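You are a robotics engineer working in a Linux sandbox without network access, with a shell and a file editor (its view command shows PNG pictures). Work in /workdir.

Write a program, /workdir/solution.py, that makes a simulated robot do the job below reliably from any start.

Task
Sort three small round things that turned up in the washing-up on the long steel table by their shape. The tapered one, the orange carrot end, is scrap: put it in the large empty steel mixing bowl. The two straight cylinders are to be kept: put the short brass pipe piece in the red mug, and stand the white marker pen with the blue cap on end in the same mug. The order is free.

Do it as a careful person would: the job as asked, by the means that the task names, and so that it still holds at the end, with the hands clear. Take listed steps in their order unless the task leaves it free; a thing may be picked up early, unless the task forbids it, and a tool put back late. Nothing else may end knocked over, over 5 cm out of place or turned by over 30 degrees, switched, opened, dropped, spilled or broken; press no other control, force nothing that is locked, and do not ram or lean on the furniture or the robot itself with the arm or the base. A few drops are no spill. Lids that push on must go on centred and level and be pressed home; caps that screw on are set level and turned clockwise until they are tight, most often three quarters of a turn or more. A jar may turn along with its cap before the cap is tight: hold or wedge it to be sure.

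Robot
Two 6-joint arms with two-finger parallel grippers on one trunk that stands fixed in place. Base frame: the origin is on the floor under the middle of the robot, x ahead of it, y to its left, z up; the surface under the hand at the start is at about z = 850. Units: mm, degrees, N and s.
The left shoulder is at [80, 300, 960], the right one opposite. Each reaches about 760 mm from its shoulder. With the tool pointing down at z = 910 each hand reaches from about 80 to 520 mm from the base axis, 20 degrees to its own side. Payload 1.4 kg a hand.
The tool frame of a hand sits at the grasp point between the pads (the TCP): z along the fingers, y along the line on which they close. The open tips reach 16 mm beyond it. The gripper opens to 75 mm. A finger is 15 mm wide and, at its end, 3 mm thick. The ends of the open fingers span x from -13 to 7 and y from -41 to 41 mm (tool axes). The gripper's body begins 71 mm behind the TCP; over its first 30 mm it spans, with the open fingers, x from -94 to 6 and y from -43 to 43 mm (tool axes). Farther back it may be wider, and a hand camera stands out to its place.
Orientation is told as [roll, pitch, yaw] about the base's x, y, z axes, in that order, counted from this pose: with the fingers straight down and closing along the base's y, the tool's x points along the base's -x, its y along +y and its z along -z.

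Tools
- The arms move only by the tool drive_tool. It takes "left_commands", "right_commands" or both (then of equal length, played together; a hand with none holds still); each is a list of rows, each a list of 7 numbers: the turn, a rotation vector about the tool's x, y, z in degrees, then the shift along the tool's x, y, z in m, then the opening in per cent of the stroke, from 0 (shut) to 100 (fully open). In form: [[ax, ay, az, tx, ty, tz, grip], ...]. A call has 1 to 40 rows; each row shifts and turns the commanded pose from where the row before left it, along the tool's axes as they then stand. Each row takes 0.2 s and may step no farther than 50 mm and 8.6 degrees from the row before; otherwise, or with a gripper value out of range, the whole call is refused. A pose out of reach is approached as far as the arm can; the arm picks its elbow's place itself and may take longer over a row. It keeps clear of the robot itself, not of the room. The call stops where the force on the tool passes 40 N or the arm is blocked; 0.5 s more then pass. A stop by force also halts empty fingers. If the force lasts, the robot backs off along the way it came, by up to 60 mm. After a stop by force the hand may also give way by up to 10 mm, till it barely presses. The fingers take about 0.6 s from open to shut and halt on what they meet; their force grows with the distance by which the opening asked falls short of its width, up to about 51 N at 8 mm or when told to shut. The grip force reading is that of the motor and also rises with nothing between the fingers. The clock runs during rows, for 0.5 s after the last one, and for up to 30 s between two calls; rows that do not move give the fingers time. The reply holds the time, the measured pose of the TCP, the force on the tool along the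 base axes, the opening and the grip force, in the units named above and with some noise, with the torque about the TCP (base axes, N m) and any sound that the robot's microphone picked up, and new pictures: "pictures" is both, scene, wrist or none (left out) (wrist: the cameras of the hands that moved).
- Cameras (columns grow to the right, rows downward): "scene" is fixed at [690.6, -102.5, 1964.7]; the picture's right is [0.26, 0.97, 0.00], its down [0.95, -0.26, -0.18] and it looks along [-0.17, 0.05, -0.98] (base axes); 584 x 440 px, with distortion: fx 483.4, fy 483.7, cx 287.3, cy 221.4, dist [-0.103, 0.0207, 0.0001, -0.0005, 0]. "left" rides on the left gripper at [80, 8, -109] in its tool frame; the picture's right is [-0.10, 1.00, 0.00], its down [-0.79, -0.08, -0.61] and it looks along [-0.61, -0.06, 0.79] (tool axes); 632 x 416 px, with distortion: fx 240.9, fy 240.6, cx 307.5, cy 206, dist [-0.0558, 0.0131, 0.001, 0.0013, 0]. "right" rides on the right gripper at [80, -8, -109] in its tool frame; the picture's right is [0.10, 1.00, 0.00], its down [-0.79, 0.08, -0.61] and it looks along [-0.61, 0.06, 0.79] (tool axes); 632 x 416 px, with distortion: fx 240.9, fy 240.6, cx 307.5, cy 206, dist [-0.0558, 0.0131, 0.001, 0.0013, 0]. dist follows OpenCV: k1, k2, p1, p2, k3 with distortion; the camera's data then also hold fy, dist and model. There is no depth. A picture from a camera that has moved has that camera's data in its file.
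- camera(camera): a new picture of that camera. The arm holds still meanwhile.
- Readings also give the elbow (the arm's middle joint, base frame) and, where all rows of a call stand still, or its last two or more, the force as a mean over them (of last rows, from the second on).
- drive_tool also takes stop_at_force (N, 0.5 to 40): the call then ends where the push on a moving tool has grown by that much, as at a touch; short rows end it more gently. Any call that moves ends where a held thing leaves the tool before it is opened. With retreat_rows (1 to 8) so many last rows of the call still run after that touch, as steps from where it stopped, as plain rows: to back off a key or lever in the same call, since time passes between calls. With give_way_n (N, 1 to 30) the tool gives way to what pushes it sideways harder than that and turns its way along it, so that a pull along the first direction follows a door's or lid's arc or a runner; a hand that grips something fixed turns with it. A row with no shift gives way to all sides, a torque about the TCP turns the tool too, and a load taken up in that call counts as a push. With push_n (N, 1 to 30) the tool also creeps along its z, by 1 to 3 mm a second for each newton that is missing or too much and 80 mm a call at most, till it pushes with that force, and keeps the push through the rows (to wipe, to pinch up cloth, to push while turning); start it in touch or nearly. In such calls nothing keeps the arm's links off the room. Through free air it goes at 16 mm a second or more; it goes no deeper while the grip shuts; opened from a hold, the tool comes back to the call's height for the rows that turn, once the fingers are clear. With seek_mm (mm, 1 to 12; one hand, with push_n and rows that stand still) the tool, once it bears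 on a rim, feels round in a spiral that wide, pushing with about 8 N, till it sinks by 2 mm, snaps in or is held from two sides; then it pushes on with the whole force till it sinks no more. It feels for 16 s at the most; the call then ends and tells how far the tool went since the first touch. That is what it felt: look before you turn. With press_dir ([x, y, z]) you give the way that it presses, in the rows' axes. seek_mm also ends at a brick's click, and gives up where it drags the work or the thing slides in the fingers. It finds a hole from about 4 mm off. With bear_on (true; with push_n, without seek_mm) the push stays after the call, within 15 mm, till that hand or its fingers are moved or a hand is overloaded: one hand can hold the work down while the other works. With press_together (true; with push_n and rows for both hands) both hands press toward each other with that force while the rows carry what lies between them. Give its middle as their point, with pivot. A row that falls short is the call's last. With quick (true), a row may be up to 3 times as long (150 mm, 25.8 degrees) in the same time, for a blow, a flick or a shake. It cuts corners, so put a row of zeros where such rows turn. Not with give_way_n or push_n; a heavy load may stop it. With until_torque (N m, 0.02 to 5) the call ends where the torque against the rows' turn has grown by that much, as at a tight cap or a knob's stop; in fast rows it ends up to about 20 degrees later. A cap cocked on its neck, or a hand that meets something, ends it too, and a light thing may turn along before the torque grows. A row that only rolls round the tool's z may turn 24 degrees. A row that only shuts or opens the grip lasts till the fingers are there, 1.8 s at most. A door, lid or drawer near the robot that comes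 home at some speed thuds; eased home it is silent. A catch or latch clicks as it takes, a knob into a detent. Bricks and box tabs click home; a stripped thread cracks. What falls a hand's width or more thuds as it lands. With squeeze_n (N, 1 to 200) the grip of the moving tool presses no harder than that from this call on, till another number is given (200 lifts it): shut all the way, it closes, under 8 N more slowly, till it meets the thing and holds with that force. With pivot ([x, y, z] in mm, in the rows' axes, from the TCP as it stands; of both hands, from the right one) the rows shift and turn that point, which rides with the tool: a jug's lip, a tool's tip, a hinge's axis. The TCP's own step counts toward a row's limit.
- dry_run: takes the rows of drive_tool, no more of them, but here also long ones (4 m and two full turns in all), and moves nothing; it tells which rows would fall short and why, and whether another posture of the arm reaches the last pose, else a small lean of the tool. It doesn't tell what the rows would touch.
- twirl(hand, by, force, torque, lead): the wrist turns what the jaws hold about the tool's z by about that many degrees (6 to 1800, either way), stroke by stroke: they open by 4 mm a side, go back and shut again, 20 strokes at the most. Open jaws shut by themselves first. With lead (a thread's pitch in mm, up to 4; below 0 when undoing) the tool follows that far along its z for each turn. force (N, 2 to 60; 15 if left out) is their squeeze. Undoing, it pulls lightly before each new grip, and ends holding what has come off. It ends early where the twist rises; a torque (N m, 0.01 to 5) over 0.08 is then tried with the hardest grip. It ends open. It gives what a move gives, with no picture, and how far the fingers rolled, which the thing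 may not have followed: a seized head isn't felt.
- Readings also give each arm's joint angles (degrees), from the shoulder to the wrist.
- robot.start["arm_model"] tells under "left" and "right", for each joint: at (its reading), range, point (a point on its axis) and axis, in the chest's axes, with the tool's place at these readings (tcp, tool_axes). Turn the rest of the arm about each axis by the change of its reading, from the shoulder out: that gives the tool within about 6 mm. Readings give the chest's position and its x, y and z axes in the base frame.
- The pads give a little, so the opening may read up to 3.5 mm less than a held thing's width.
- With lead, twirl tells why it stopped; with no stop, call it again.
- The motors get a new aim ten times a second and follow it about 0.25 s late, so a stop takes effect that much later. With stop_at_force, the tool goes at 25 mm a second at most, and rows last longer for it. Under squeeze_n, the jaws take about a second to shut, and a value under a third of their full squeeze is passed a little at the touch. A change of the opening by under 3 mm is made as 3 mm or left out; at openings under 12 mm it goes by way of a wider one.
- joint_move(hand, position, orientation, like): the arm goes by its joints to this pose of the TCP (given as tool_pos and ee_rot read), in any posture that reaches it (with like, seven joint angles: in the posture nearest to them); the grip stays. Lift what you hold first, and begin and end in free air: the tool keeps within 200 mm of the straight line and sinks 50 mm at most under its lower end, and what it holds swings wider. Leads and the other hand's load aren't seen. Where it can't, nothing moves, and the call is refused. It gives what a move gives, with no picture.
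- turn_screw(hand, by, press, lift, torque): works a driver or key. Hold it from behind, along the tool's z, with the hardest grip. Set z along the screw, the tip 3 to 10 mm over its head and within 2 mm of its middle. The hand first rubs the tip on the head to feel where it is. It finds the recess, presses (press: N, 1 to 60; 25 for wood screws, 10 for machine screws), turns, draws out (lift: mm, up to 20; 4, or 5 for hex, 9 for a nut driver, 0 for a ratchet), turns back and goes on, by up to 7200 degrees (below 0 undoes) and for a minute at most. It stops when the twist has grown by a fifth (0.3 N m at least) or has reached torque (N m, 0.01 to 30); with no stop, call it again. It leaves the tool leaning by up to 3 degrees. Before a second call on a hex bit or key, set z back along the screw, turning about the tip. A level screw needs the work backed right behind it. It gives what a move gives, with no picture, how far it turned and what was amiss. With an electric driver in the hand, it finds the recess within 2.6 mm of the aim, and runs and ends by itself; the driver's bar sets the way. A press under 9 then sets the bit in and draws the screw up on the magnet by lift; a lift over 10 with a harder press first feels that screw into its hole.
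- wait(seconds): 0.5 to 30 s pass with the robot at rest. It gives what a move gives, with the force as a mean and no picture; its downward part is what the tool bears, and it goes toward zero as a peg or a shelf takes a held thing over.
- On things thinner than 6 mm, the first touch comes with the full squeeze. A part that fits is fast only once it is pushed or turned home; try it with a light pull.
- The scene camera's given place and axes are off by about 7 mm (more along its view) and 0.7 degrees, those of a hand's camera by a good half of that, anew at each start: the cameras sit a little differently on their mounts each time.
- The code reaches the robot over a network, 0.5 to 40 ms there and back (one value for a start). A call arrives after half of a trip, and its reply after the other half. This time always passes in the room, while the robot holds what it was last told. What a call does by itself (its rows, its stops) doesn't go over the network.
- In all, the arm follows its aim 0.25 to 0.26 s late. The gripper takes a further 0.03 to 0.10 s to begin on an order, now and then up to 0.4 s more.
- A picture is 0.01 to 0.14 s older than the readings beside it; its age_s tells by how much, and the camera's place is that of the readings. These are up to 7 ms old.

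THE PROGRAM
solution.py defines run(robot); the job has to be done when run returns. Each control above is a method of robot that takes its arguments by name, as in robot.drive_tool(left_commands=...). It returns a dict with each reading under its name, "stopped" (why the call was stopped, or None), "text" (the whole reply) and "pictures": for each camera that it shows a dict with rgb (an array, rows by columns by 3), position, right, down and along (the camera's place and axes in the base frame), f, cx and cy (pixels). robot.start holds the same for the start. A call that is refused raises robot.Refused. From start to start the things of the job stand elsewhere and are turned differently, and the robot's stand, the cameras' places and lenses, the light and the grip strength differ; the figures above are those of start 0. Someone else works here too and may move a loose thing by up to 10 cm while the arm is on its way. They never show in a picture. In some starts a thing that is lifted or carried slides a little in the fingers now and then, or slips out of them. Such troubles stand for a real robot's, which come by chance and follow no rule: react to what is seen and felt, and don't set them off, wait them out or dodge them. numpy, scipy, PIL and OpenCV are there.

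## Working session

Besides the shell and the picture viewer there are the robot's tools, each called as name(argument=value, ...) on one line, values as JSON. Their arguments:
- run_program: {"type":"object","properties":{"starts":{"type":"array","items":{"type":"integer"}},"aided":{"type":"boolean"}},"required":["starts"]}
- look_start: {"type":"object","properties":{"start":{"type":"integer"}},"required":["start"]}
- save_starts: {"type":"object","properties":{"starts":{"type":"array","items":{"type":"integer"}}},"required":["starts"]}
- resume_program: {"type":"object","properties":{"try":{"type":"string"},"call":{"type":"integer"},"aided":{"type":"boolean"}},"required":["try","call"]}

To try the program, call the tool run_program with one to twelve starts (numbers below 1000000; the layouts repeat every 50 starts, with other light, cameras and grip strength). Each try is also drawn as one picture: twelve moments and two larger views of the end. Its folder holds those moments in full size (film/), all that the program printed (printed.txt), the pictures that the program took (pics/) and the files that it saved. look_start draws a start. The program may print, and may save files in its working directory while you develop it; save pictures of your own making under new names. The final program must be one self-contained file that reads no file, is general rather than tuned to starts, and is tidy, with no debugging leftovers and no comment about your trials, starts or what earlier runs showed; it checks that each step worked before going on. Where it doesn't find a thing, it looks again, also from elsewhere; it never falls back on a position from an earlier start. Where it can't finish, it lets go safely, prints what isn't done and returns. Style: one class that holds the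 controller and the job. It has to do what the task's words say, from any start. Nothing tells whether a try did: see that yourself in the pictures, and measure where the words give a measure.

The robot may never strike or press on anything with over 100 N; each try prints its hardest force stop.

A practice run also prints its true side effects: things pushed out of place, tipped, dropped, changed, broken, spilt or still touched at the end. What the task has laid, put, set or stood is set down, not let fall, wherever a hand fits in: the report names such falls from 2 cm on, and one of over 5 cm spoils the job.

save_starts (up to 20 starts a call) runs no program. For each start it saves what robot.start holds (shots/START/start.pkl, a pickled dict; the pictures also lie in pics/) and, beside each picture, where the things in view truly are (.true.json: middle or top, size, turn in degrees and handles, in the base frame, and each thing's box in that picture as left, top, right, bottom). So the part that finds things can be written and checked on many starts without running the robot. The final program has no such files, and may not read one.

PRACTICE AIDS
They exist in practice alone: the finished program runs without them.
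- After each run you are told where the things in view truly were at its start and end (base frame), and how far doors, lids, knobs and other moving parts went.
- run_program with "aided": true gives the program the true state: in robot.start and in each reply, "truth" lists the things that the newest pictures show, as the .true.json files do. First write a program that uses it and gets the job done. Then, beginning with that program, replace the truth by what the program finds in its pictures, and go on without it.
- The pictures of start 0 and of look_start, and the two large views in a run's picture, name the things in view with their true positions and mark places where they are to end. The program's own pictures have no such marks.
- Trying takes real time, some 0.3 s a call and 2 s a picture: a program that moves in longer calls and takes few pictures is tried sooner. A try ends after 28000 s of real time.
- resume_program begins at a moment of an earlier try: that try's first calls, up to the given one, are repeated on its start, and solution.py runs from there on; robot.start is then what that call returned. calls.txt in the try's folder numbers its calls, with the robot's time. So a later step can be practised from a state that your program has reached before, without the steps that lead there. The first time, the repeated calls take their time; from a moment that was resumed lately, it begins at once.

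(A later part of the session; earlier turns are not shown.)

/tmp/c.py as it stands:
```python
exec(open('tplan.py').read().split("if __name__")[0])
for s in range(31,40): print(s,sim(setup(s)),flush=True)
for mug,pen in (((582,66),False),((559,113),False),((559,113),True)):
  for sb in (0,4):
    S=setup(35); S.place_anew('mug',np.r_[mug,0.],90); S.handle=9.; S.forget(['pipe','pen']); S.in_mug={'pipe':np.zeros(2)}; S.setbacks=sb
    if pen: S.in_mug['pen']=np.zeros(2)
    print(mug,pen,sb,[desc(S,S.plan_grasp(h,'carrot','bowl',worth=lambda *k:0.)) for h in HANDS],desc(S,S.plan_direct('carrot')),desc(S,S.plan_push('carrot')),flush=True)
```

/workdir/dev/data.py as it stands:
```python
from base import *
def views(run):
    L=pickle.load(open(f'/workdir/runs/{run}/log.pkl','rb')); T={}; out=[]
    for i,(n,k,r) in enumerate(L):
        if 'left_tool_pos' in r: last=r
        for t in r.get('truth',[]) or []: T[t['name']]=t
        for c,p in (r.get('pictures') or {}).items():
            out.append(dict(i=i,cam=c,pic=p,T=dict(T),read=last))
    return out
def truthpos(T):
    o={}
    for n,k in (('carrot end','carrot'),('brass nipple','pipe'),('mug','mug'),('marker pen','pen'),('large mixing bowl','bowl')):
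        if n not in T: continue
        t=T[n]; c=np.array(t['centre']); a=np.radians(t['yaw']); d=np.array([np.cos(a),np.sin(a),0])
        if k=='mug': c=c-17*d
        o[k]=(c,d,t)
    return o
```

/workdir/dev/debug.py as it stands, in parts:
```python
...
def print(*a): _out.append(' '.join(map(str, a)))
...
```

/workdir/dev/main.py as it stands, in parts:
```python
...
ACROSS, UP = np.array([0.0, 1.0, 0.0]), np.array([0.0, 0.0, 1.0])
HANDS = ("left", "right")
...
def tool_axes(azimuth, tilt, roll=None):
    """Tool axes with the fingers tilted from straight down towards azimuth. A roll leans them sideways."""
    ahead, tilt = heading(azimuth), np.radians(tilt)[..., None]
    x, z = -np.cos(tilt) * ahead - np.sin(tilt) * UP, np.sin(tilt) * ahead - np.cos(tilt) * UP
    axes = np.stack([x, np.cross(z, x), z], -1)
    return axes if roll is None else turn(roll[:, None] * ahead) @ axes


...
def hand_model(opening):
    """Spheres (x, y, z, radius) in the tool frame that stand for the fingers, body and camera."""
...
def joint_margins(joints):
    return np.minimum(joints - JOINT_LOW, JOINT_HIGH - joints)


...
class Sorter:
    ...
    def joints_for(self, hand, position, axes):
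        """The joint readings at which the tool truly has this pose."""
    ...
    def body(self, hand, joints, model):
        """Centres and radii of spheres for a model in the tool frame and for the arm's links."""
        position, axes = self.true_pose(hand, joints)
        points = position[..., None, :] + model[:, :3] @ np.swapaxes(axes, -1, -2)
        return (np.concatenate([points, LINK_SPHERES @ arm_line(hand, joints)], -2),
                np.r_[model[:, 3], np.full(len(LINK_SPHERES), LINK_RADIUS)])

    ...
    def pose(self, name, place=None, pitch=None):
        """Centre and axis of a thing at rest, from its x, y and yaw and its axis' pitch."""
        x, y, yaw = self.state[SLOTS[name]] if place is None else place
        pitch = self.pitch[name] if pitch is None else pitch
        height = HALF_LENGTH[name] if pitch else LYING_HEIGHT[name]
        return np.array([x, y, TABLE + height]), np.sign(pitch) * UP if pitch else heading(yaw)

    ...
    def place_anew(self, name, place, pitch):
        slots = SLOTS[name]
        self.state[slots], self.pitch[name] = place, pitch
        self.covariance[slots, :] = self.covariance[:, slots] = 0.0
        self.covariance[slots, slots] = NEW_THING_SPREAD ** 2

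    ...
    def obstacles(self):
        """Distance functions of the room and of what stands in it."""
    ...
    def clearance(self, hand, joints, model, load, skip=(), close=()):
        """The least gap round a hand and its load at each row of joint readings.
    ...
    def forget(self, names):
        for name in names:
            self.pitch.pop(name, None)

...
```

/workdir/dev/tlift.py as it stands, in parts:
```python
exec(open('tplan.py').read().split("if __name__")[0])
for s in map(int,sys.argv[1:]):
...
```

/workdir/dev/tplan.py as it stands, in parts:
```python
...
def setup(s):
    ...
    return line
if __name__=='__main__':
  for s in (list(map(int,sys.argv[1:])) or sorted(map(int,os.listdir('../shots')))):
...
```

```bash
cd /workdir/dev; PYTHONPATH=.:$PYTHONPATH python3 /tmp/c.py
```

```text
31  | carrot r sc=34 az=6 t=30 y0.0 / sc=17 az=-6 t=24 3s | pipe l sc=8 az=12 t=54 y0.0 / sc=-7 az=-30 t=40 fall=24 1s | pen>[510. 375. -90.] l sc=45 az=-53 t=42 y0.0 / sc=15 az=84 t=40 5s | W[ 471.  -91. 1110.] az=60 m=27 | pen l sc=23 az=-96 t=-12 y0.0 / sc=16 az=0 t=76 1s
32  | carrot r sc=35 az=30 t=24 y0.0 / sc=17 az=-6 t=24 4s | pipe l sc=12 az=-78 t=42 y0.0 / sc=-4 az=-18 t=40 fall=24 1s | W[ 489. -148. 1110.] az=60 m=21 | pen l sc=21 az=-115 t=-12 y0.0 / sc=18 az=12 t=76 1s
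33  | carrot r sc=15 az=0 t=25 R-16 y0.0 / sc=17 az=-6 t=24 3s | pipe l sc=8 az=-78 t=48 y0.0 / sc=-8 az=-24 t=48 fall=30 2s | W[ 500. -189. 1110.] az=60 m=15 | pen l sc=22 az=-131 t=-12 y0.0 / sc=18 az=6 t=76 1s
34  | carrot r sc=31 az=30 t=42 y0.0 / sc=15 az=-6 t=42 2s | pipe l sc=1 az=-78 t=54 y0.0 / sc=-14 az=-24 t=64 fall=43 1s | pen>[540. 350. -90.] l sc=35 az=-58 t=48 y0.0 / sc=13 az=84 t=46 10s | W[ 519. -149. 1110.] az=50 m=26 | pen l sc=23 az=-106 t=-12 y0.0 / sc=18 az=-36 t=76 1s
35  | pipe l sc=14 az=-6 t=42 y0.0 / sc=-2 az=-54 t=40 fall=24 3s | W[ 447. -167. 1110.] az=60 m=22 | pen l sc=24 az=-51 t=12 y0.0 / sc=16 az=-54 t=88 1s FAIL ['carrot']
36  | carrot r sc=16 az=12 t=30 R-8 y0.0 / sc=16 az=-6 t=24 3s | pipe l sc=8 az=-60 t=48 y0.0 / sc=-8 az=-24 t=48 fall=30 2s | W[ 493. -169. 1110.] az=60 m=18 | pen l sc=18 az=-244 t=-24 y0.0 / sc=18 az=-54 t=64 0s
37  | carrot r sc=29 az=-36 t=48 y0.0 / sc=16 az=18 t=48 4s | pipe l sc=12 az=-66 t=42 y0.0 / sc=-4 az=-24 t=40 fall=24 2s | W[ 466. -200. 1110.] az=60 m=17 | pen l sc=23 az=-118 t=-12 y0.0 / sc=18 az=6 t=76 1s
38  | carrot r sc=31 az=-6 t=42 y0.0 / sc=15 az=-6 t=42 3s | pipe l sc=6 az=-78 t=48 y0.0 / sc=-10 az=-24 t=48 fall=30 1s | pen>[540. 250. -90.] l sc=35 az=-68 t=48 y0.0 / sc=13 az=-84 t=46 11s | W[ 504. -203. 1110.] az=60 m=22 | pen l sc=23 az=-254 t=-12 y0.0 / sc=18 az=6 t=76 1s
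39  | carrot r sc=23 az=12 t=30 R-8 y0.0 / sc=16 az=-6 t=24 3s | pipe l sc=6 az=-66 t=48 y0.0 / sc=-10 az=-30 t=48 fall=30 2s | W[ 492. -227. 1110.] az=60 m=19 | pen l sc=7 az=-255 t=-30 y0.0 / sc=15 az=-24 t=60 0s
(582, 66) False 0 ['None', 'None'] None None
(582, 66) False 4 ['None', 'None'] None None
(559, 113) False 0 ['l sc=-3 az=-12 t=43 R-16', 'None'] None None
(559, 113) False 4 ['l sc=4 az=-30 t=48 R-8', 'r sc=-7 az=-12 t=54 R-8'] r sc=16 az=0 t=49 R-16 None
(559, 113) True 0 ['None', 'None'] None None
(559, 113) True 4 ['None', 'None'] None None
```

```bash
cd /workdir/dev; cat > /tmp/o.py <<'E'
exec(open('tplan.py').read().split("if __name__")[0])
np.set_printoptions(precision=1)
S=setup(35); S.forget(['pipe','pen'])
rg=np.random.default_rng(0)
def best(hand,room,maxroll,zmax,shiftmax,opening=None):
    model=hand_model(32+room if opening is None else opening); mid=S.pose('carrot')[0]
    lo=np.array([-180,-40,-maxroll,0,-2,-3.]); hi=np.array([180,75,maxroll,zmax,shiftmax,3.])
    def f(X):
        axes=tool_axes(X[:,0],X[:,1],X[:,2]); pad=np.column_stack([X[:,5],0*X[:,0],X[:,3]])
        pos=mid+X[:,4:5]*UP-(axes@pad[...,None])[...,0]
        q=S.joints_for(hand,pos,axes); m=joint_margins(q).min(-1); c=np.full(len(X),-200.)+m
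        ok=m>0; c[ok]=S.clearance(hand,q[ok],model,np.zeros((0,4)),skip=('carrot',),close=('table',)); return c,pos,q
    X=rg.uniform(lo,hi,(6000,6)); c=f(X)[0]
    for it in range(14):
        top=X[np.argsort(-c)[:40]]; X=np.clip(np.repeat(top,15,0)+rg.normal(size=(600,6))*(hi-lo).clip(max=60)*0.12*0.8**it,lo,hi); X[::15]=top; c=f(X)[0]
    i=np.argmax(c); _,pos,q=f(X[i:i+1]); pts,r=S.body(hand,q[0],model)
    return f"{c[i]:.1f} {X[i]} q={q[0].round()} "+' '.join(f"{k}:{(g(pts)-r).min():.0f}@{np.vstack([model[:,:3],np.zeros((7,3))])[np.argmin(g(pts)-r)].round()}" for k,g in S.obstacles().items() if k!='carrot' and (g(pts)-r).min()<c[i]+4)
for mug in ((582,66),(559,113),(582,106)):
    S.place_anew('mug',np.r_[mug,0.],90)
    for args in ((13,24,3,9),(13,30,10,11),(7,40,11,12)):
        for h in HANDS: print(mug,args,h,best(h,*args),flush=True)
E
PYTHONPATH=.:$PYTHONPATH python3 /tmp/o.py
```

```text
(582, 66) (13, 24, 3, 9) left -4.7 [ 27.6  57.4 -20.3   2.3   9.    3. ] q=[-37.  55.  63.  16.  43. -57.] table:-2@[  80.    8. -110.] bowl:-5@[ -44.    0. -105.] mug:-5@[-62.  36. -70.]
(582, 66) (13, 24, 3, 9) right -2.8 [ 97.   21.9 -24.    3.    9.    2.9] q=[ 29.  68.  27.  55.  12. -70.] bowl:-3@[   0.    0. -110.]
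(582, 66) (13, 30, 10, 11) left -3.4 [ 23.7  59.9 -21.8   6.9  11.    3. ] q=[-37.  51.  71.   6.  42. -53.] table:-3@[  80.    8. -110.] bowl:-3@[ -3. -36. -70.] mug:-3@[-62.  36. -70.]
(582, 66) (13, 30, 10, 11) right 4.7 [100.1  15.3 -26.1  10.   11.    2.7] q=[ 30.  66.  28.  56.   6. -72.] bowl:5@[   0.    0. -110.] mug:5@[-53. -36. -33.]
(582, 66) (7, 40, 11, 12) left -1.1 [ 23.7  58.6 -22.9  10.8  11.7   1.6] q=[-37.  50.  73.   6.  40. -54.] table:1@[  80.    8. -110.] bowl:-1@[ -3. -34. -70.] mug:-1@[-37.  29. -21.]
(582, 66) (7, 40, 11, 12) right 4.0 [ 99.3  13.4 -26.6  10.6  12.    0.1] q=[ 31.  67.  27.  57.   3. -71.] bowl:4@[ -3. -17. -70.] mug:4@[-53. -33. -33.]
(559, 113) (13, 24, 3, 9) left 16.1 [-24.9  38.  -16.7   1.3   9.    3. ] q=[-25.  69.  28.  44. -13. -11.] table:6@[ 8. 26. 15.] bowl:16@[-42. -36. -70.] mug:16@[  80.    8. -110.]
(559, 113) (13, 24, 3, 9) right 11.7 [ -2.4  50.2 -18.9   3.    8.4  -0.5] q=[ 37.  71.  27.  44. -40.  17.] table:4@[ 8. 26. 15.] bowl:12@[-23. -36. -70.] mug:12@[-42.  36. -70.]
(559, 113) (13, 30, 10, 11) left 16.5 [-24.6  38.  -17.3   0.1  10.1   2.8] q=[-25.  69.  27.  44. -13. -11.] table:6@[ 8. 26. 15.] bowl:17@[-42. -36. -70.] mug:17@[  80.    8. -110.]
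(559, 113) (13, 30, 10, 11) right 11.7 [ -2.4  50.6 -18.3   3.5   6.5   2.9] q=[ 37.  71.  27.  44. -40.  17.] table:5@[ 8. 26. 15.] bowl:12@[-23. -36. -70.] mug:12@[-42.  36. -70.]
(559, 113) (7, 40, 11, 12) left 17.9 [-24.2  38.  -16.6   0.   11.8   2.1] q=[-25.  69.  28.  44. -12. -11.] table:8@[ 8. 22. 15.] bowl:18@[-42. -34. -70.] mug:18@[ -3.  34. -70.]
(559, 113) (7, 40, 11, 12) right 13.9 [  0.4  49.2 -20.5   1.2  10.   -0.8] q=[ 37.  71.  27.  44. -39.  13.] table:5@[ 8. 22. 15.] bowl:14@[-23. -34. -70.] mug:14@[-42.  34. -70.]
(582, 106) (13, 24, 3, 9) left 8.0 [ -6.5  36.6 -13.6   0.    6.6   2. ] q=[-28.  66.  33.  42.   3. -25.] table:3@[ 8. 26. 15.] bowl:8@[-23. -36. -70.] mug:8@[-23.  36. -70.]
(582, 106) (13, 24, 3, 9) right 6.5 [  8.5  46.9 -16.3   1.3   4.7   2.9] q=[ 35.  63.  42.  34. -30.   8.] table:2@[ 8. 26. 15.] bowl:6@[-42. -36. -70.] mug:7@[-42.  36. -70.]
(582, 106) (13, 30, 10, 11) left 8.1 [ -6.3  37.1 -13.4   0.4   5.8   2.8] q=[-28.  66.  34.  41.   3. -25.] table:3@[ 8. 26. 15.] bowl:8@[-23. -36. -70.] mug:8@[-23.  36. -70.]
(582, 106) (13, 30, 10, 11) right 11.1 [148.3 -27.2 -22.6   8.4  11.    3. ] q=[  37.   56.   58.   35.  -17. -111.] table:10@[-3. 26. 15.] bowl:11@[ -3.  36. -70.] mug:11@[-76. -40. -43.]
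(582, 106) (7, 40, 11, 12) left 10.8 [ -6.5  35.6 -13.8   0.    7.2   1.6] q=[-28.  69.  27.  46.   2. -25.] table:4@[ 8. 22. 15.] bowl:11@[-23. -34. -70.] mug:11@[ -3.  34. -70.]
(582, 106) (7, 40, 11, 12) right 13.6 [148.5 -30.6 -22.9  11.   11.3   0.4] q=[  37.   55.   61.   32.  -21. -111.] table:15@[-3. 22. 15.] bowl:14@[  22.    0. -110.] mug:14@[-76. -37. -43.]
```

```bash
cd /workdir/dev && cat p1.py
```

```text
"""Put the carrot end in the mixing bowl, and the brass pipe piece and the marker pen in the red mug.

Things are found by matching their outlines in the pictures. One Kalman filter holds their
places together with the errors of the arms' readings and of the scene camera. Grasps, set-downs
and paths are chosen by testing a model of the hand against a model of the table's contents.
Units are mm and degrees, in the base frame unless said otherwise.
"""
from contextlib import suppress
from functools import cache, partial

import cv2
import numpy as np
from scipy.spatial import ConvexHull
from scipy.spatial.transform import Rotation

ACROSS, UP = np.array([0.0, 1.0, 0.0]), np.array([0.0, 0.0, 1.0])
HANDS = ("left", "right")
SIDE = {"left": 1.0, "right": -1.0}
OTHER = {"left": "right", "right": "left"}

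# Arm. Joints are counted alike for both arms: swing, shoulder, elbow, wrist pitch, yaw and roll.
UPPER_ARM, FOREARM, FOREARM_BEND, WRIST_LINK = 264.0, 252.2, 13.76, 74.0
WRIST_IN_TOOL = np.array([-44.0, 0.0, -166.3])
TOOL_DOWN = np.diag([-1.0, 1.0, -1.0])
JOINT_LOW = np.array([-100.0, -70.0, 27.0, -82.0, -80.0, -111.0])
JOINT_HIGH = np.array([100.0, 105.0, 165.0, 83.0, 80.0, 111.0])
MID_POSTURE = np.array([-20.0, 35.0, 65.0, 45.0, 0.0, 0.0])
FRICTION_LAG = np.array([0.2, 0.65, 0.35, 0.35, 0.28, 0.25])
MOST_BIAS = np.array([10.0, 10.0, 14.0, 2.0, 2.0, 2.0])
PARKED = np.array([35.0, -24.0, 115.5, 13.5, 0.0, 0.0])
LINK_SPHERES = np.array([[2, 2, 0, 0], [0, 4, 0, 0], [0, 3, 1, 0], [0, 2, 2, 0], [0, 1, 3, 0], [0, 0, 4, 0],
                         [0, 0, 2, 2]]) / 4
LINK_RADIUS, STROKE = 40.0, 75.0

# Hand, in the tool frame; a finger's y counts from its gripping face.
FINGER_OUTLINE = np.array([[8.3, 18.0, -43.0], [7.9, 6.65, -15.0], [7.55, 2.0, 12.75], [5.6, 0.0, 14.4],
                           [-4.5, 0.0, 13.7], [-17.5, 0.0, -1.5], [-38.0, 1.1, -24.7]])
FINGER_FRONT = np.array([[7.5, 15.0], [9.0, -58.0]])
FINGER_BACK = np.array([[2.0, 16.0], [-4.5, 14.5], [-17.5, -1.0], [-42.0, -26.0], [-62.0, -39.0], [-90.0, -47.0]])
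FINGER_THICKNESS = ([-63.0, -15.0, 13.0], [26.0, 6.7, 3.0])
PAD, FINGER_TIP = np.array([1.0, 0.0, 9.0]), np.array([2.0, 0.0, 15.0])
HAND_MIDDLE, HAND_RADIUS = np.array([-10.0, 0.0, -90.0]), 125.0
CAMERA_IN_TOOL = {"left": np.array([80.0, 7.8, -110.8]), "right": np.array([80.0, -7.8, -110.8])}

# Room. The crates stand a fixed way behind the table's front edge.
TABLE, FREE_DEPTH, CRATE_TOP, MUG_FLOOR, BOWL_FLOOR = 850.0, 260.0, 1190.0, 857.0, 853.0
MUG_WALL = np.array([[34.0, 850.0], [37.1, 940.0]])
BOWL_WALL = np.array([[100.0, 850.0], [122.0, 858.0], [138.0, 875.0], [153.0, 905.0], [171.0, 960.0], [182.5, 964.0]])

# Things, as parts turned about their axis: (colour, [(height, radius), ...]).
SHAPES = {
    "mug": [("red", [(-44.5, 35.4), (-41.2, 36.1), (45.3, 39.2), (47.0, 37.2)]), ("hole", [(45.6, 35.2)])],
    "pen": [("blue", [(19.0, 10.5), (58.1, 10.6)]), ("white", [(-65.7, 9.5), (17.1, 9.5)]),
            ("white", [(58.1, 8.4), (65.5, 7.8)])],
    "carrot": [("orange", [(-15.5, 14.4), (-9.4, 15.6), (-1.7, 15.9), (17.3, 13.6)])],
    "pipe": [("brass", [(-20.5, 10.4), (19.7, 10.6)]), ("brass", [(-3.6, 14.8), (2.5, 14.8)]),
             ("hole", [(19.4, 7.2)])],
}
HALF_LENGTH = {"mug": 46.0, "pen": 66.5, "carrot": 17.0, "pipe": 20.0}
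RADIUS = {"mug": 39.0, "pen": 11.0, "carrot": 16.5, "pipe": 15.0}
LYING_HEIGHT = {"pen": 10.0, "carrot": 15.5, "pipe": 13.5}
SQUEEZE = {"pen": 30.0, "carrot": 12.0, "pipe": 45.0}
LEAST_WIDTH = {"pen": 13.0, "carrot": 22.0, "pipe": 15.0}
GOALS = {"pipe": "mug", "carrot": "bowl", "pen": "mug"}

# Plans. A clearance counts as enough from SAFE on and earns no more than ROOMY. A load is best
# carried over a LANE that far behind the table's front edge, where it could be picked up again.
SAFE, ROOMY, TRAVEL_CLEARANCE, LANE = 6.0, 18.0, 30.0, 110.0
AZIMUTHS, PUSH = np.arange(-150.0, 151.0, 6.0), 50.0
MOST_ROUNDS, MOST_SETBACKS = 36, 12

# Filter state. Per arm: joint offsets, joint scale errors, a shift in the base frame, a shift in
# the tool frame, and a passing shift and turn. Then the scene camera's shift and turn, and each
# thing's x, y and yaw.
ARM_SPREAD = np.array([1.0, 1.5, 1.5, 3.0, 3.0, 3.0] + [1.2] * 6 + [10.0] * 3 + [2.5] * 3 + [1.2] * 3 + [0.35] * 3)
SCENE_SPREAD = np.array([5.0, 5.0, 8.0, 0.5, 0.5, 0.5])
NEW_THING_SPREAD = np.array([15.0, 15.0, 12.0])
SLOTS = {"left": np.arange(24), "right": np.arange(24, 48), "scene": np.arange(48, 54),
         **{name: np.arange(54 + 3 * i, 57 + 3 * i) for i, name in enumerate(SHAPES)}}
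MATCHED = 0.3


# ---------------------------------------------------------------- geometry

def unit(v):
    return v / np.maximum(np.linalg.norm(v, axis=-1, keepdims=True), 1e-12)


def ramp(value, zero, one):
    return np.clip((value - zero) / (one - zero), 0.0, 1.0)


def turn(vector):
    return Rotation.from_rotvec(vector, degrees=True).as_matrix()


def turn_between(first, second):
    """Rotation vector, in the base frame, that takes the first axes to the second."""
    return Rotation.from_matrix(second @ np.swapaxes(first, -1, -2)).as_rotvec(degrees=True)


def heading(angle):
    angle = np.radians(angle)
    return np.stack([np.cos(angle), np.sin(angle), np.zeros_like(angle)], -1)


def bearing(v):
    return np.degrees(np.arctan2(v[..., 1], v[..., 0]))


def grid(*ranges):
    return np.stack(np.meshgrid(*ranges, indexing="ij"), -1).reshape(-1, len(ranges)).astype(float)


def tool_axes(azimuth, tilt, roll=None):
    """Tool axes with the fingers tilted from straight down towards azimuth. A roll leans them sideways."""
    ahead, tilt = heading(azimuth), np.radians(tilt)[..., None]
    x, z = -np.cos(tilt) * ahead - np.sin(tilt) * UP, np.sin(tilt) * ahead - np.cos(tilt) * UP
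    axes = np.stack([x, np.cross(z, x), z], -1)
    return axes if roll is None else turn(roll[:, None] * ahead) @ axes


def axes_about(axis):
    x = unit(np.cross(ACROSS if abs(axis[1]) < 0.7 else UP, axis))
    return np.column_stack([x, np.cross(axis, x), axis])


def rings(profile, count=32):
    circle = heading(np.arange(count) * 360.0 / count)
    return np.vstack([radius * circle + height * UP for height, radius in profile])


def resample(line, step):
    """Evenly spaced points along a polyline, with both of its ends."""
    length = np.r_[0.0, np.cumsum(np.linalg.norm(np.diff(line, axis=0), axis=1))]
    at = np.linspace(0.0, length[-1], int(np.ceil(length[-1] / step)) + 1)
    return np.column_stack([np.interp(at, length, column) for column in line.T])


def ends_of(name, centre, axis):
    return centre + np.outer([-1, 1], HALF_LENGTH[name] * axis)


def cylinder_gap(points, centre, axis, half_length, radius):
    offset = points - centre
    along = offset @ axis
    end = np.abs(along) - half_length
    side = np.sqrt(np.maximum(np.einsum("...i,...i", offset, offset) - along ** 2, 0.0)) - radius
    return np.minimum(np.maximum(end, side), 0.0) + np.hypot(np.maximum(end, 0.0), np.maximum(side, 0.0))


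def wall_gap(points, middle, profile):
    """Distance to the wall of a vessel, given as (radius, z) points about an upright axis."""
    radius, z = np.hypot(points[..., 0] - middle[0], points[..., 1] - middle[1]), points[..., 2]
    gap = np.inf
    for start, step in zip(profile, np.diff(profile, axis=0)):
        t = np.clip(((radius - start[0]) * step[0] + (z - start[1]) * step[1]) / (step @ step), 0.0, 1.0)
        gap = np.minimum(gap, np.hypot(radius - start[0] - t * step[0], z - start[1] - t * step[1]))
    return gap - 2.1


def hand_model(opening):
    """Spheres (x, y, z, radius) in the tool frame that stand for the fingers, body and camera."""
    edges = np.vstack([resample(FINGER_FRONT, 4.0), resample(FINGER_BACK, 5.0)])
    outer = np.vstack([edges, [[-4, 0], [-8, -14], [-8, -30], [-22, -22], [-22, -40], [-42, -45]]])
    inner = edges[edges[:, 1] > -20][::2]
    finger = np.vstack([np.column_stack([outer[:, 0], np.interp(outer[:, 1], *FINGER_THICKNESS), outer[:, 1]]),
                        np.column_stack([inner[:, 0], np.zeros(len(inner)), inner[:, 1]])]) + [0, opening / 2, 0]
    fingers = np.vstack([finger, finger * [1, -1, 1]])
    width = max(32.0, opening / 2 + 14)
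    plate = grid(np.linspace(-82, -3, 5), np.linspace(-width, width, 5), [-70], [14])
    motor = grid([-44], [0], [-105, -135, -165], [38])
    camera = [[0, 0, -110, 12], [22, 0, -110, 12], [44, 0, -110, 12], [62, 0, -110, 14], [80, -8, -110, 21],
              [80, 8, -110, 21]]
    return np.vstack([np.column_stack([fingers, np.zeros(len(fingers))]), plate, motor, camera])


def load_model(name, centre, axis):
    """Points on a held thing, in the form of hand_model."""
    profile = [ring for colour, part in SHAPES[name] if colour != "hole" for ring in resample(np.array(part), 16.0)]
    points = rings(profile, 8) @ axes_about(axis).T + centre
    return np.column_stack([points, np.zeros(len(points))])


def make_hold(name, upright, tilt, shift, yaw):
    """A thing's centre and axis in the tool frame when gripped so far above or beyond its centre.

    A lying thing is turned by yaw from the way that the hand faces.
    """
    axes = tool_axes(0.0, np.float64(tilt))
    if upright:
        pad = np.array([2.0, 0.0, 8.0] if name == "pipe" else [0.0, 0.0, 3.0])
        return pad - shift * axes[2], axes[2]
    axis, lowest_tip = heading(yaw) @ axes, ((hand_model(0.0)[:40, :3] - PAD) @ axes[2]).min()
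    return PAD - shift * axis - max(0.0, 3.0 - lowest_tip - LYING_HEIGHT[name]) * axes[2], axis


def grasp_styles(name, axis, to_mug):
    """Kinds of grasp, as (shift, yaw, room between the fingers, cost, rows of the hand's azimuth, skew and roll).

    Fingers that close askew turn the pen into line. A short thing stays as it lies.
    """
    azimuths, skews = bearing(axis) + np.array([0.0, 180.0]), [-10, 0, 10]
    if name == "pen":
        return [(shift, 0.0, room, 0.0, grid(azimuths, angles, [0]))
                for shift in ([44.0, -44.0] if to_mug else [0.0, -25.0, -50.0])
                for room, angles in ((21.0, skews), (45.0, [-40, -30, -20, 20, 30, 40]))]
    if abs(axis[2]) > 0.5:
        azimuths, skews = AZIMUTHS, [0]
        holds = [(HALF_LENGTH[name] - 4.5, 0.0, 0.0)] if name == "pipe" else [(3.0, 0.0, 0.0), (9.0, 0.0, 2.0)]
    else:
        holds = [(shift, 0.0, 0.0) for shift in ([0.0, 13.0, -13.0] if name == "pipe" else [0.0])]
        holds += [(0.0, 90.0, 5.0)] + [(0.0, yaw, 9.0) for yaw in (-60.0, -30.0, 30.0, 60.0)]
    return [(shift, yaw, room, cost + tightness, grid(azimuths - yaw, skews, rolls)) for shift, yaw, cost in holds
            for room, tightness, rolls in ((22.0, 0.0, [0]), (13.0, 5.0, np.arange(-24, 25, 8)))]


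def ways_in(_, axes):
    """Where the empty hand may come from, counted from its place, the likeliest first."""
    return 65.0 * unit(np.array([0.5, 1.0, 0.0, 9.0])[:, None] * UP - axes[:, None, :, 2])


def best_of(plans):
    plans = [plan for plan in plans if plan and np.isfinite(plan["score"])]
    return max(plans, key=lambda plan: plan["score"], default=None)


def deepest_in_mug(model, centre):
    """How far ahead of the mug's axis a load's centre goes, and how high, to get lowest; model is in room axes."""
    options = grid(np.arange(0.0, 21.0, 2.0), [0.0], np.arange(0.0, 60.0, 2.0))
    points = model[:, :3] - [centre[0], centre[1], model[:, 2].min() - MUG_FLOOR] + options[:, None]
    gap = (wall_gap(points, (0.0, 0.0), MUG_WALL) - model[:, 3]).min(1).reshape(11, -1)
    gap = np.minimum.accumulate(gap[:, ::-1], axis=1)[:, ::-1].ravel()
    return options[np.argmin(options[:, 2] - 0.1 * options[:, 0] + 100 * np.maximum(3.0 - gap, 0.0))]


# ---------------------------------------------------------------- kinematics

def arm_base(hand):
    return np.array([60.0, 300.0 * SIDE[hand], 960.0])


def arm_direction(swing, elevation):
    elevation = np.radians(elevation)[..., None]
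    return np.cos(elevation) * heading(swing) + np.sin(elevation) * UP


def arm_line(hand, joints):
    """The places of the shoulder, the elbow and the two wrist joints."""
    swing, shoulder, elbow, pitch = np.moveaxis(joints, -1, 0)[:4]
    links = [20.0 * heading(swing), UPPER_ARM * arm_direction(swing, 90 - shoulder),
             FOREARM * arm_direction(swing, 90 - shoulder - elbow + FOREARM_BEND),
             WRIST_LINK * arm_direction(swing, 90 - shoulder - elbow - pitch)]
    return arm_base(hand) + np.cumsum(np.stack(links, -2), -2)


def forward(hand, joints):
    swing, shoulder, elbow, pitch, yaw, roll = np.moveaxis(joints, -1, 0)
    link = 90 - shoulder - elbow - pitch
    yaw, roll = np.radians(yaw)[..., None], np.radians(roll)[..., None]
    z = np.cos(yaw) * arm_direction(swing, link) + np.sin(yaw) * heading(swing + 90)
    under = arm_direction(swing, link - 90)
    x = np.cos(roll) * under + np.sin(roll) * np.cross(z, under)
    axes = np.stack([x, np.cross(z, x), z], -1)
    return arm_line(hand, joints)[..., 3, :] - axes @ WRIST_IN_TOOL, axes


def inverse(hand, position, axes):
    """Joints for a tool pose, elbow up; out of reach gives a straight arm."""
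    wrist = position + axes @ WRIST_IN_TOOL - arm_base(hand)
    swing, z = bearing(wrist), axes[..., 2]
    link = np.arctan2(z[..., 2], (z * heading(swing)).sum(-1))
    out = np.hypot(wrist[..., 0], wrist[..., 1]) - 20.0 - WRIST_LINK * np.cos(link)
    rise = wrist[..., 2] - WRIST_LINK * np.sin(link)
    span = np.hypot(out, rise)
    upper = np.arctan2(rise, out) + np.arccos(
        np.clip((UPPER_ARM ** 2 + span ** 2 - FOREARM ** 2) / (2 * UPPER_ARM * span), -1.0, 1.0))
    fore = np.degrees(np.arctan2(rise - UPPER_ARM * np.sin(upper), out - UPPER_ARM * np.cos(upper))) - FOREARM_BEND
    upper, link = np.degrees(upper), np.degrees(link)
    over = arm_direction(swing, link + 90)
    yaw = np.degrees(np.arcsin(np.clip((z * heading(swing + 90)).sum(-1), -1.0, 1.0)))
    roll = np.degrees(np.arctan2((axes[..., 1] * over).sum(-1), -(axes[..., 0] * over).sum(-1)))
    return np.stack([swing, 90 - upper, upper - fore, fore - link, yaw, roll], -1)


def joint_margins(joints):
    return np.minimum(joints - JOINT_LOW, JOINT_HIGH - joints)


def jacobian(function, x, indices=None):
    value = function(x)
    result = np.zeros((len(value), len(x)))
    for i in range(len(x)) if indices is None else indices:
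        result[:, i] = (function(x + 0.01 * (np.arange(len(x)) == i)) - value) / 0.01
    return value, result


def adjust(residual, weights, start, prior, covariance, indices=None, tolerance=1.0):
    """Robust Kalman update, iterated from start. Returns the new estimate and its covariance."""
    information, x = np.linalg.inv(covariance), start
    for _ in range(3):
        value, slope = jacobian(residual, x, indices)
        weight = weights / (1 + (value / tolerance) ** 2)
        total = information + slope.T @ (weight[:, None] * slope)
        x = x - np.linalg.solve(total, slope.T @ (weight * value) + information @ (x - prior))
    return x, np.linalg.inv(total)


# ---------------------------------------------------------------- pictures

def project(camera, points):
    local = (points - camera["position"]) @ camera["axes"]
    depth = np.maximum(local[..., 2], 1.0)
    x, y = np.clip(local[..., 0] / depth, -2.0, 2.0), np.clip(local[..., 1] / depth, -2.0, 2.0)
    k1, k2, p1, p2, k3 = camera["dist"]
    r2 = x * x + y * y
    radial = 1 + r2 * (k1 + r2 * (k2 + r2 * k3))
    return np.stack([camera["f"] * (x * radial + 2 * p1 * x * y + p2 * (r2 + 2 * x * x)) + camera["cx"],
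                     camera["fy"] * (y * radial + p1 * (r2 + 2 * y * y) + 2 * p2 * x * y) + camera["cy"]], -1)


def back_project(camera, pixels, height):
    """Where the pixels' rays meet the level plane at this height; far away if they don't."""
    matrix = np.array([[camera["f"], 0, camera["cx"]], [0, camera["fy"], camera["cy"]], [0, 0, 1]])
    flat = cv2.undistortPoints(np.reshape(pixels, (-1, 1, 2)).astype(float), matrix, np.array(camera["dist"], float))
    rays = np.column_stack([flat[:, 0], np.ones(len(flat))]) @ camera["axes"].T
    drop = max(camera["position"][2] - height, 1.0)
    return camera["position"] + rays * (drop / np.maximum(-rays[:, 2:], 1e-4))


def in_picture(image, pixels):
    return np.all((pixels > 3) & (pixels < np.array(image.shape[1::-1]) - 4), axis=-1)


def sample(image, pixels, method=cv2.INTER_LINEAR):
    pixels = pixels.astype(np.float32)
    return cv2.remap(image, pixels[..., 0], pixels[..., 1], method, borderMode=cv2.BORDER_REPLICATE)


def likeness(rgb, colour):
    """How well pixels have the named colour, from 0 to 1."""
    red, green, blue = np.moveaxis(rgb, -1, 0)
    top = rgb.max(-1)
    saturation = (top - rgb.min(-1)) / (np.abs(top) + 12)
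    if colour == "white":
        return ramp(saturation, 0.3, 0.15) * ramp(top, 60, 120)
    middle, width, least = {"red": (-2, 12, 0.15), "orange": (20, 12, 0.35), "brass": (46, 20, 0.15),
                            "blue": (-126, 20, 0.3)}[colour]
    hue = np.degrees(np.arctan2(1.732 * (green - blue), 2 * red - green - blue))
    return ramp(saturation, least, least + 0.2) * ramp(np.abs(hue - middle), 1.25 * width, 0.75 * width)


def make_view(picture):
    """A picture with a map of each colour's strength and the gradients of those maps."""
    rgb = picture["rgb"].astype(np.float32)
    chroma = rgb.max(-1) - rgb.min(-1)
    maps = {colour: likeness(rgb, colour) * chroma for colour in ("red", "orange", "brass", "blue")}
    maps.update(white=rgb.mean(-1), hole=-rgb[..., 0], dark=-100 * np.log(rgb.mean(-1) + 15))
    slopes = {}
    for colour, strength in maps.items():
        smooth = cv2.GaussianBlur(strength.astype(np.float32), (0, 0), 0.9)
        slopes[colour] = np.dstack([cv2.Sobel(smooth, -1, 1, 0), cv2.Sobel(smooth, -1, 0, 1)]) / 8
    lens = {key: picture[key] for key in ("f", "fy", "cx", "cy", "dist")}
    axes = Rotation.from_matrix(np.column_stack([picture["right"], picture["down"], picture["along"]])).as_matrix()
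    return {"rgb": rgb, "maps": maps, "slopes": slopes,
            "camera": dict(lens, position=np.array(picture["position"], float), axes=axes)}


def normals(camera, points, tangents):
    along = unit(project(camera, points + 0.1 * tangents) - project(camera, points))
    return along[..., ::-1] * [1, -1]


def outline(camera, name, centre, axis):
    """A thing's outline as seen: per part its colour, points on it, and outward normals in the picture."""
    parts = []
    for colour, profile in SHAPES[name]:
        points = rings(profile) @ axes_about(axis).T + centre
        local = (points - camera["position"]) @ camera["axes"]
        if local[:, 2].min() < 8 or (colour == "hole" and axis @ unit(camera["position"] - points.mean(0)) < 0.15):
            continue
        flat = local[:, :2] / local[:, 2:] * camera["f"]
        hull = cv2.convexHull(flat.astype(np.float32), returnPoints=False)[:, 0]
        parts.append((colour, points[hull], flat[hull], local[hull, 2]))
    result = []
    for colour, points, flat, depth in parts:
        length = np.r_[0.0, np.cumsum(np.linalg.norm(np.roll(flat, -1, 0) - flat, axis=1))]
        count = int(np.clip(length[-1] / 2.5, 16, 160))
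        at = (np.arange(count) + 0.5) * length[-1] / count
        first = np.searchsorted(length, at) - 1
        second = (first + 1) % len(flat)
        t = ((at - length[first]) / np.diff(length)[first])[:, None]
        spots = flat[first] + t * (flat[second] - flat[first])
        t = t * depth[first, None] / (t * depth[first, None] + (1 - t) * depth[second, None])
        keep = np.ones(count, bool)
        for other_colour, _, other, _ in parts:
            if other is not flat and other_colour != "hole" and colour not in ("blue", "hole"):
                sides, offset = unit(np.roll(other, -1, 0) - other), spots[:, None] - other
                keep &= (offset[..., 0] * sides[:, 1] - offset[..., 1] * sides[:, 0]).max(1) > 0.3
        if keep.any():
            chords = (points[second] - points[first])[keep]
            on_edge = points[first][keep] + t[keep] * chords
            result.append((colour, on_edge, normals(camera, on_edge, unit(chords))))
    return result


def edge_score(view, colour, pixels, outward):
    """From 0 to 1: how sharply the colour ends at these pixels, going outward."""
    fall = -(sample(view["slopes"][colour], pixels) * outward).sum(-1)
    fall = np.maximum(fall, -0.7 * fall if colour == "white" else 0.0)
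    return fall / (fall + 10) * in_picture(view["rgb"], pixels)


def slide(view, camera, edges, radius):
    """The shift in the picture, within radius, at which an outline fits best, and its score."""
    steps = np.linspace(-radius, radius, 2 * int(np.clip(radius / 1.4, 2, 22)) + 1)
    shifts, score, count = grid(steps, steps), 0.0, 0
    for colour, points, outward in edges:
        every = max(1, len(points) // 30)
        pixels = project(camera, points[::every]) + shifts[:, None]
        score = score + edge_score(view, colour, pixels, outward[::every]).mean(1) * len(points)
        count += len(points)
    if not count:
        return np.zeros(2), 0.0
    best = np.argmax(score * (1 - 0.08 * (shifts ** 2).sum(1) / radius ** 2))
    return shifts[best], score[best] / count


def find_edges(view, colour, pixels, outward, reach):
    """Along each normal, how far off the edge of that colour lies, and how clear it is."""
    steps = np.arange(-reach - 2.5, reach + 2.6, 0.5)
    lines = pixels[:, None] + steps[:, None] * outward[:, None]
    across = 0.8 * (outward[:, ::-1] * [1, -1])[:, None]
    rgb = sum(sample(view["rgb"], lines + side * across, cv2.INTER_CUBIC) for side in (-1, 0, 1)) / 3
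    change = (np.linalg.norm(rgb[:, 6:-4] - rgb[:, 4:-6], axis=-1)
              + np.linalg.norm(rgb[:, 7:-3] - rgb[:, 3:-7], axis=-1) / 2)
    if colour == "hole":
        fitting = ramp((rgb[:, 8:-2, 0] + 10) / np.maximum(rgb[:, 2:-8, 0] + 10, 1.0), 1.05, 1.4)
    else:
        like = likeness(rgb, colour)
        fitting = np.maximum(like[:, :-10], like[:, 2:-8]) * (1 - 0.75 * np.maximum(like[:, 9:-1], like[:, 10:]))
    peak = (change >= np.roll(change, 1, 1)) & (change > np.roll(change, -1, 1))
    peak[:, [0, -1]] = False
    clear, steps, row = peak * fitting * change / (change + 40), steps[5:-5], np.arange(len(pixels))
    best = np.clip((clear * np.exp(-0.5 * (steps / reach) ** 2)).argmax(1), 1, len(steps) - 2)
    before, top, after = (change[row, best + k] for k in (-1, 0, 1))
    fine = np.clip(0.5 * (before - after) / np.minimum(before - 2 * top + after, -1e-6), -0.5, 0.5)
    return steps[best] + 0.5 * fine, clear[row, best]


def behind_hand(eye, points, opening):
    """Which points the hand hides from its own camera; all in the tool frame."""
    rays = points - eye
    hidden = (rays[:, 0] < 0) & (eye[2] + rays[:, 2] * (12 - eye[0]) / np.minimum(rays[:, 0], -1e-6) < -50)
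    finger = np.vstack([grid([-6, 9], [0, 4], [16]), grid([-72, 10], [0, 27], [-60])]) + [0, opening / 2, 0]
    for side in (-1, 1):
        faces = ConvexHull(finger * [1, side, 1]).equations
        rate = rays @ faces[:, :3].T
        t = -(faces[:, :3] @ eye + faces[:, 3]) / np.where(np.abs(rate) < 1e-9, 1e-9, rate)
        hidden |= np.where(rate < 0, t, 0.0).max(1) < np.where(rate > 0, t, 1.0).min(1)
    return hidden
```

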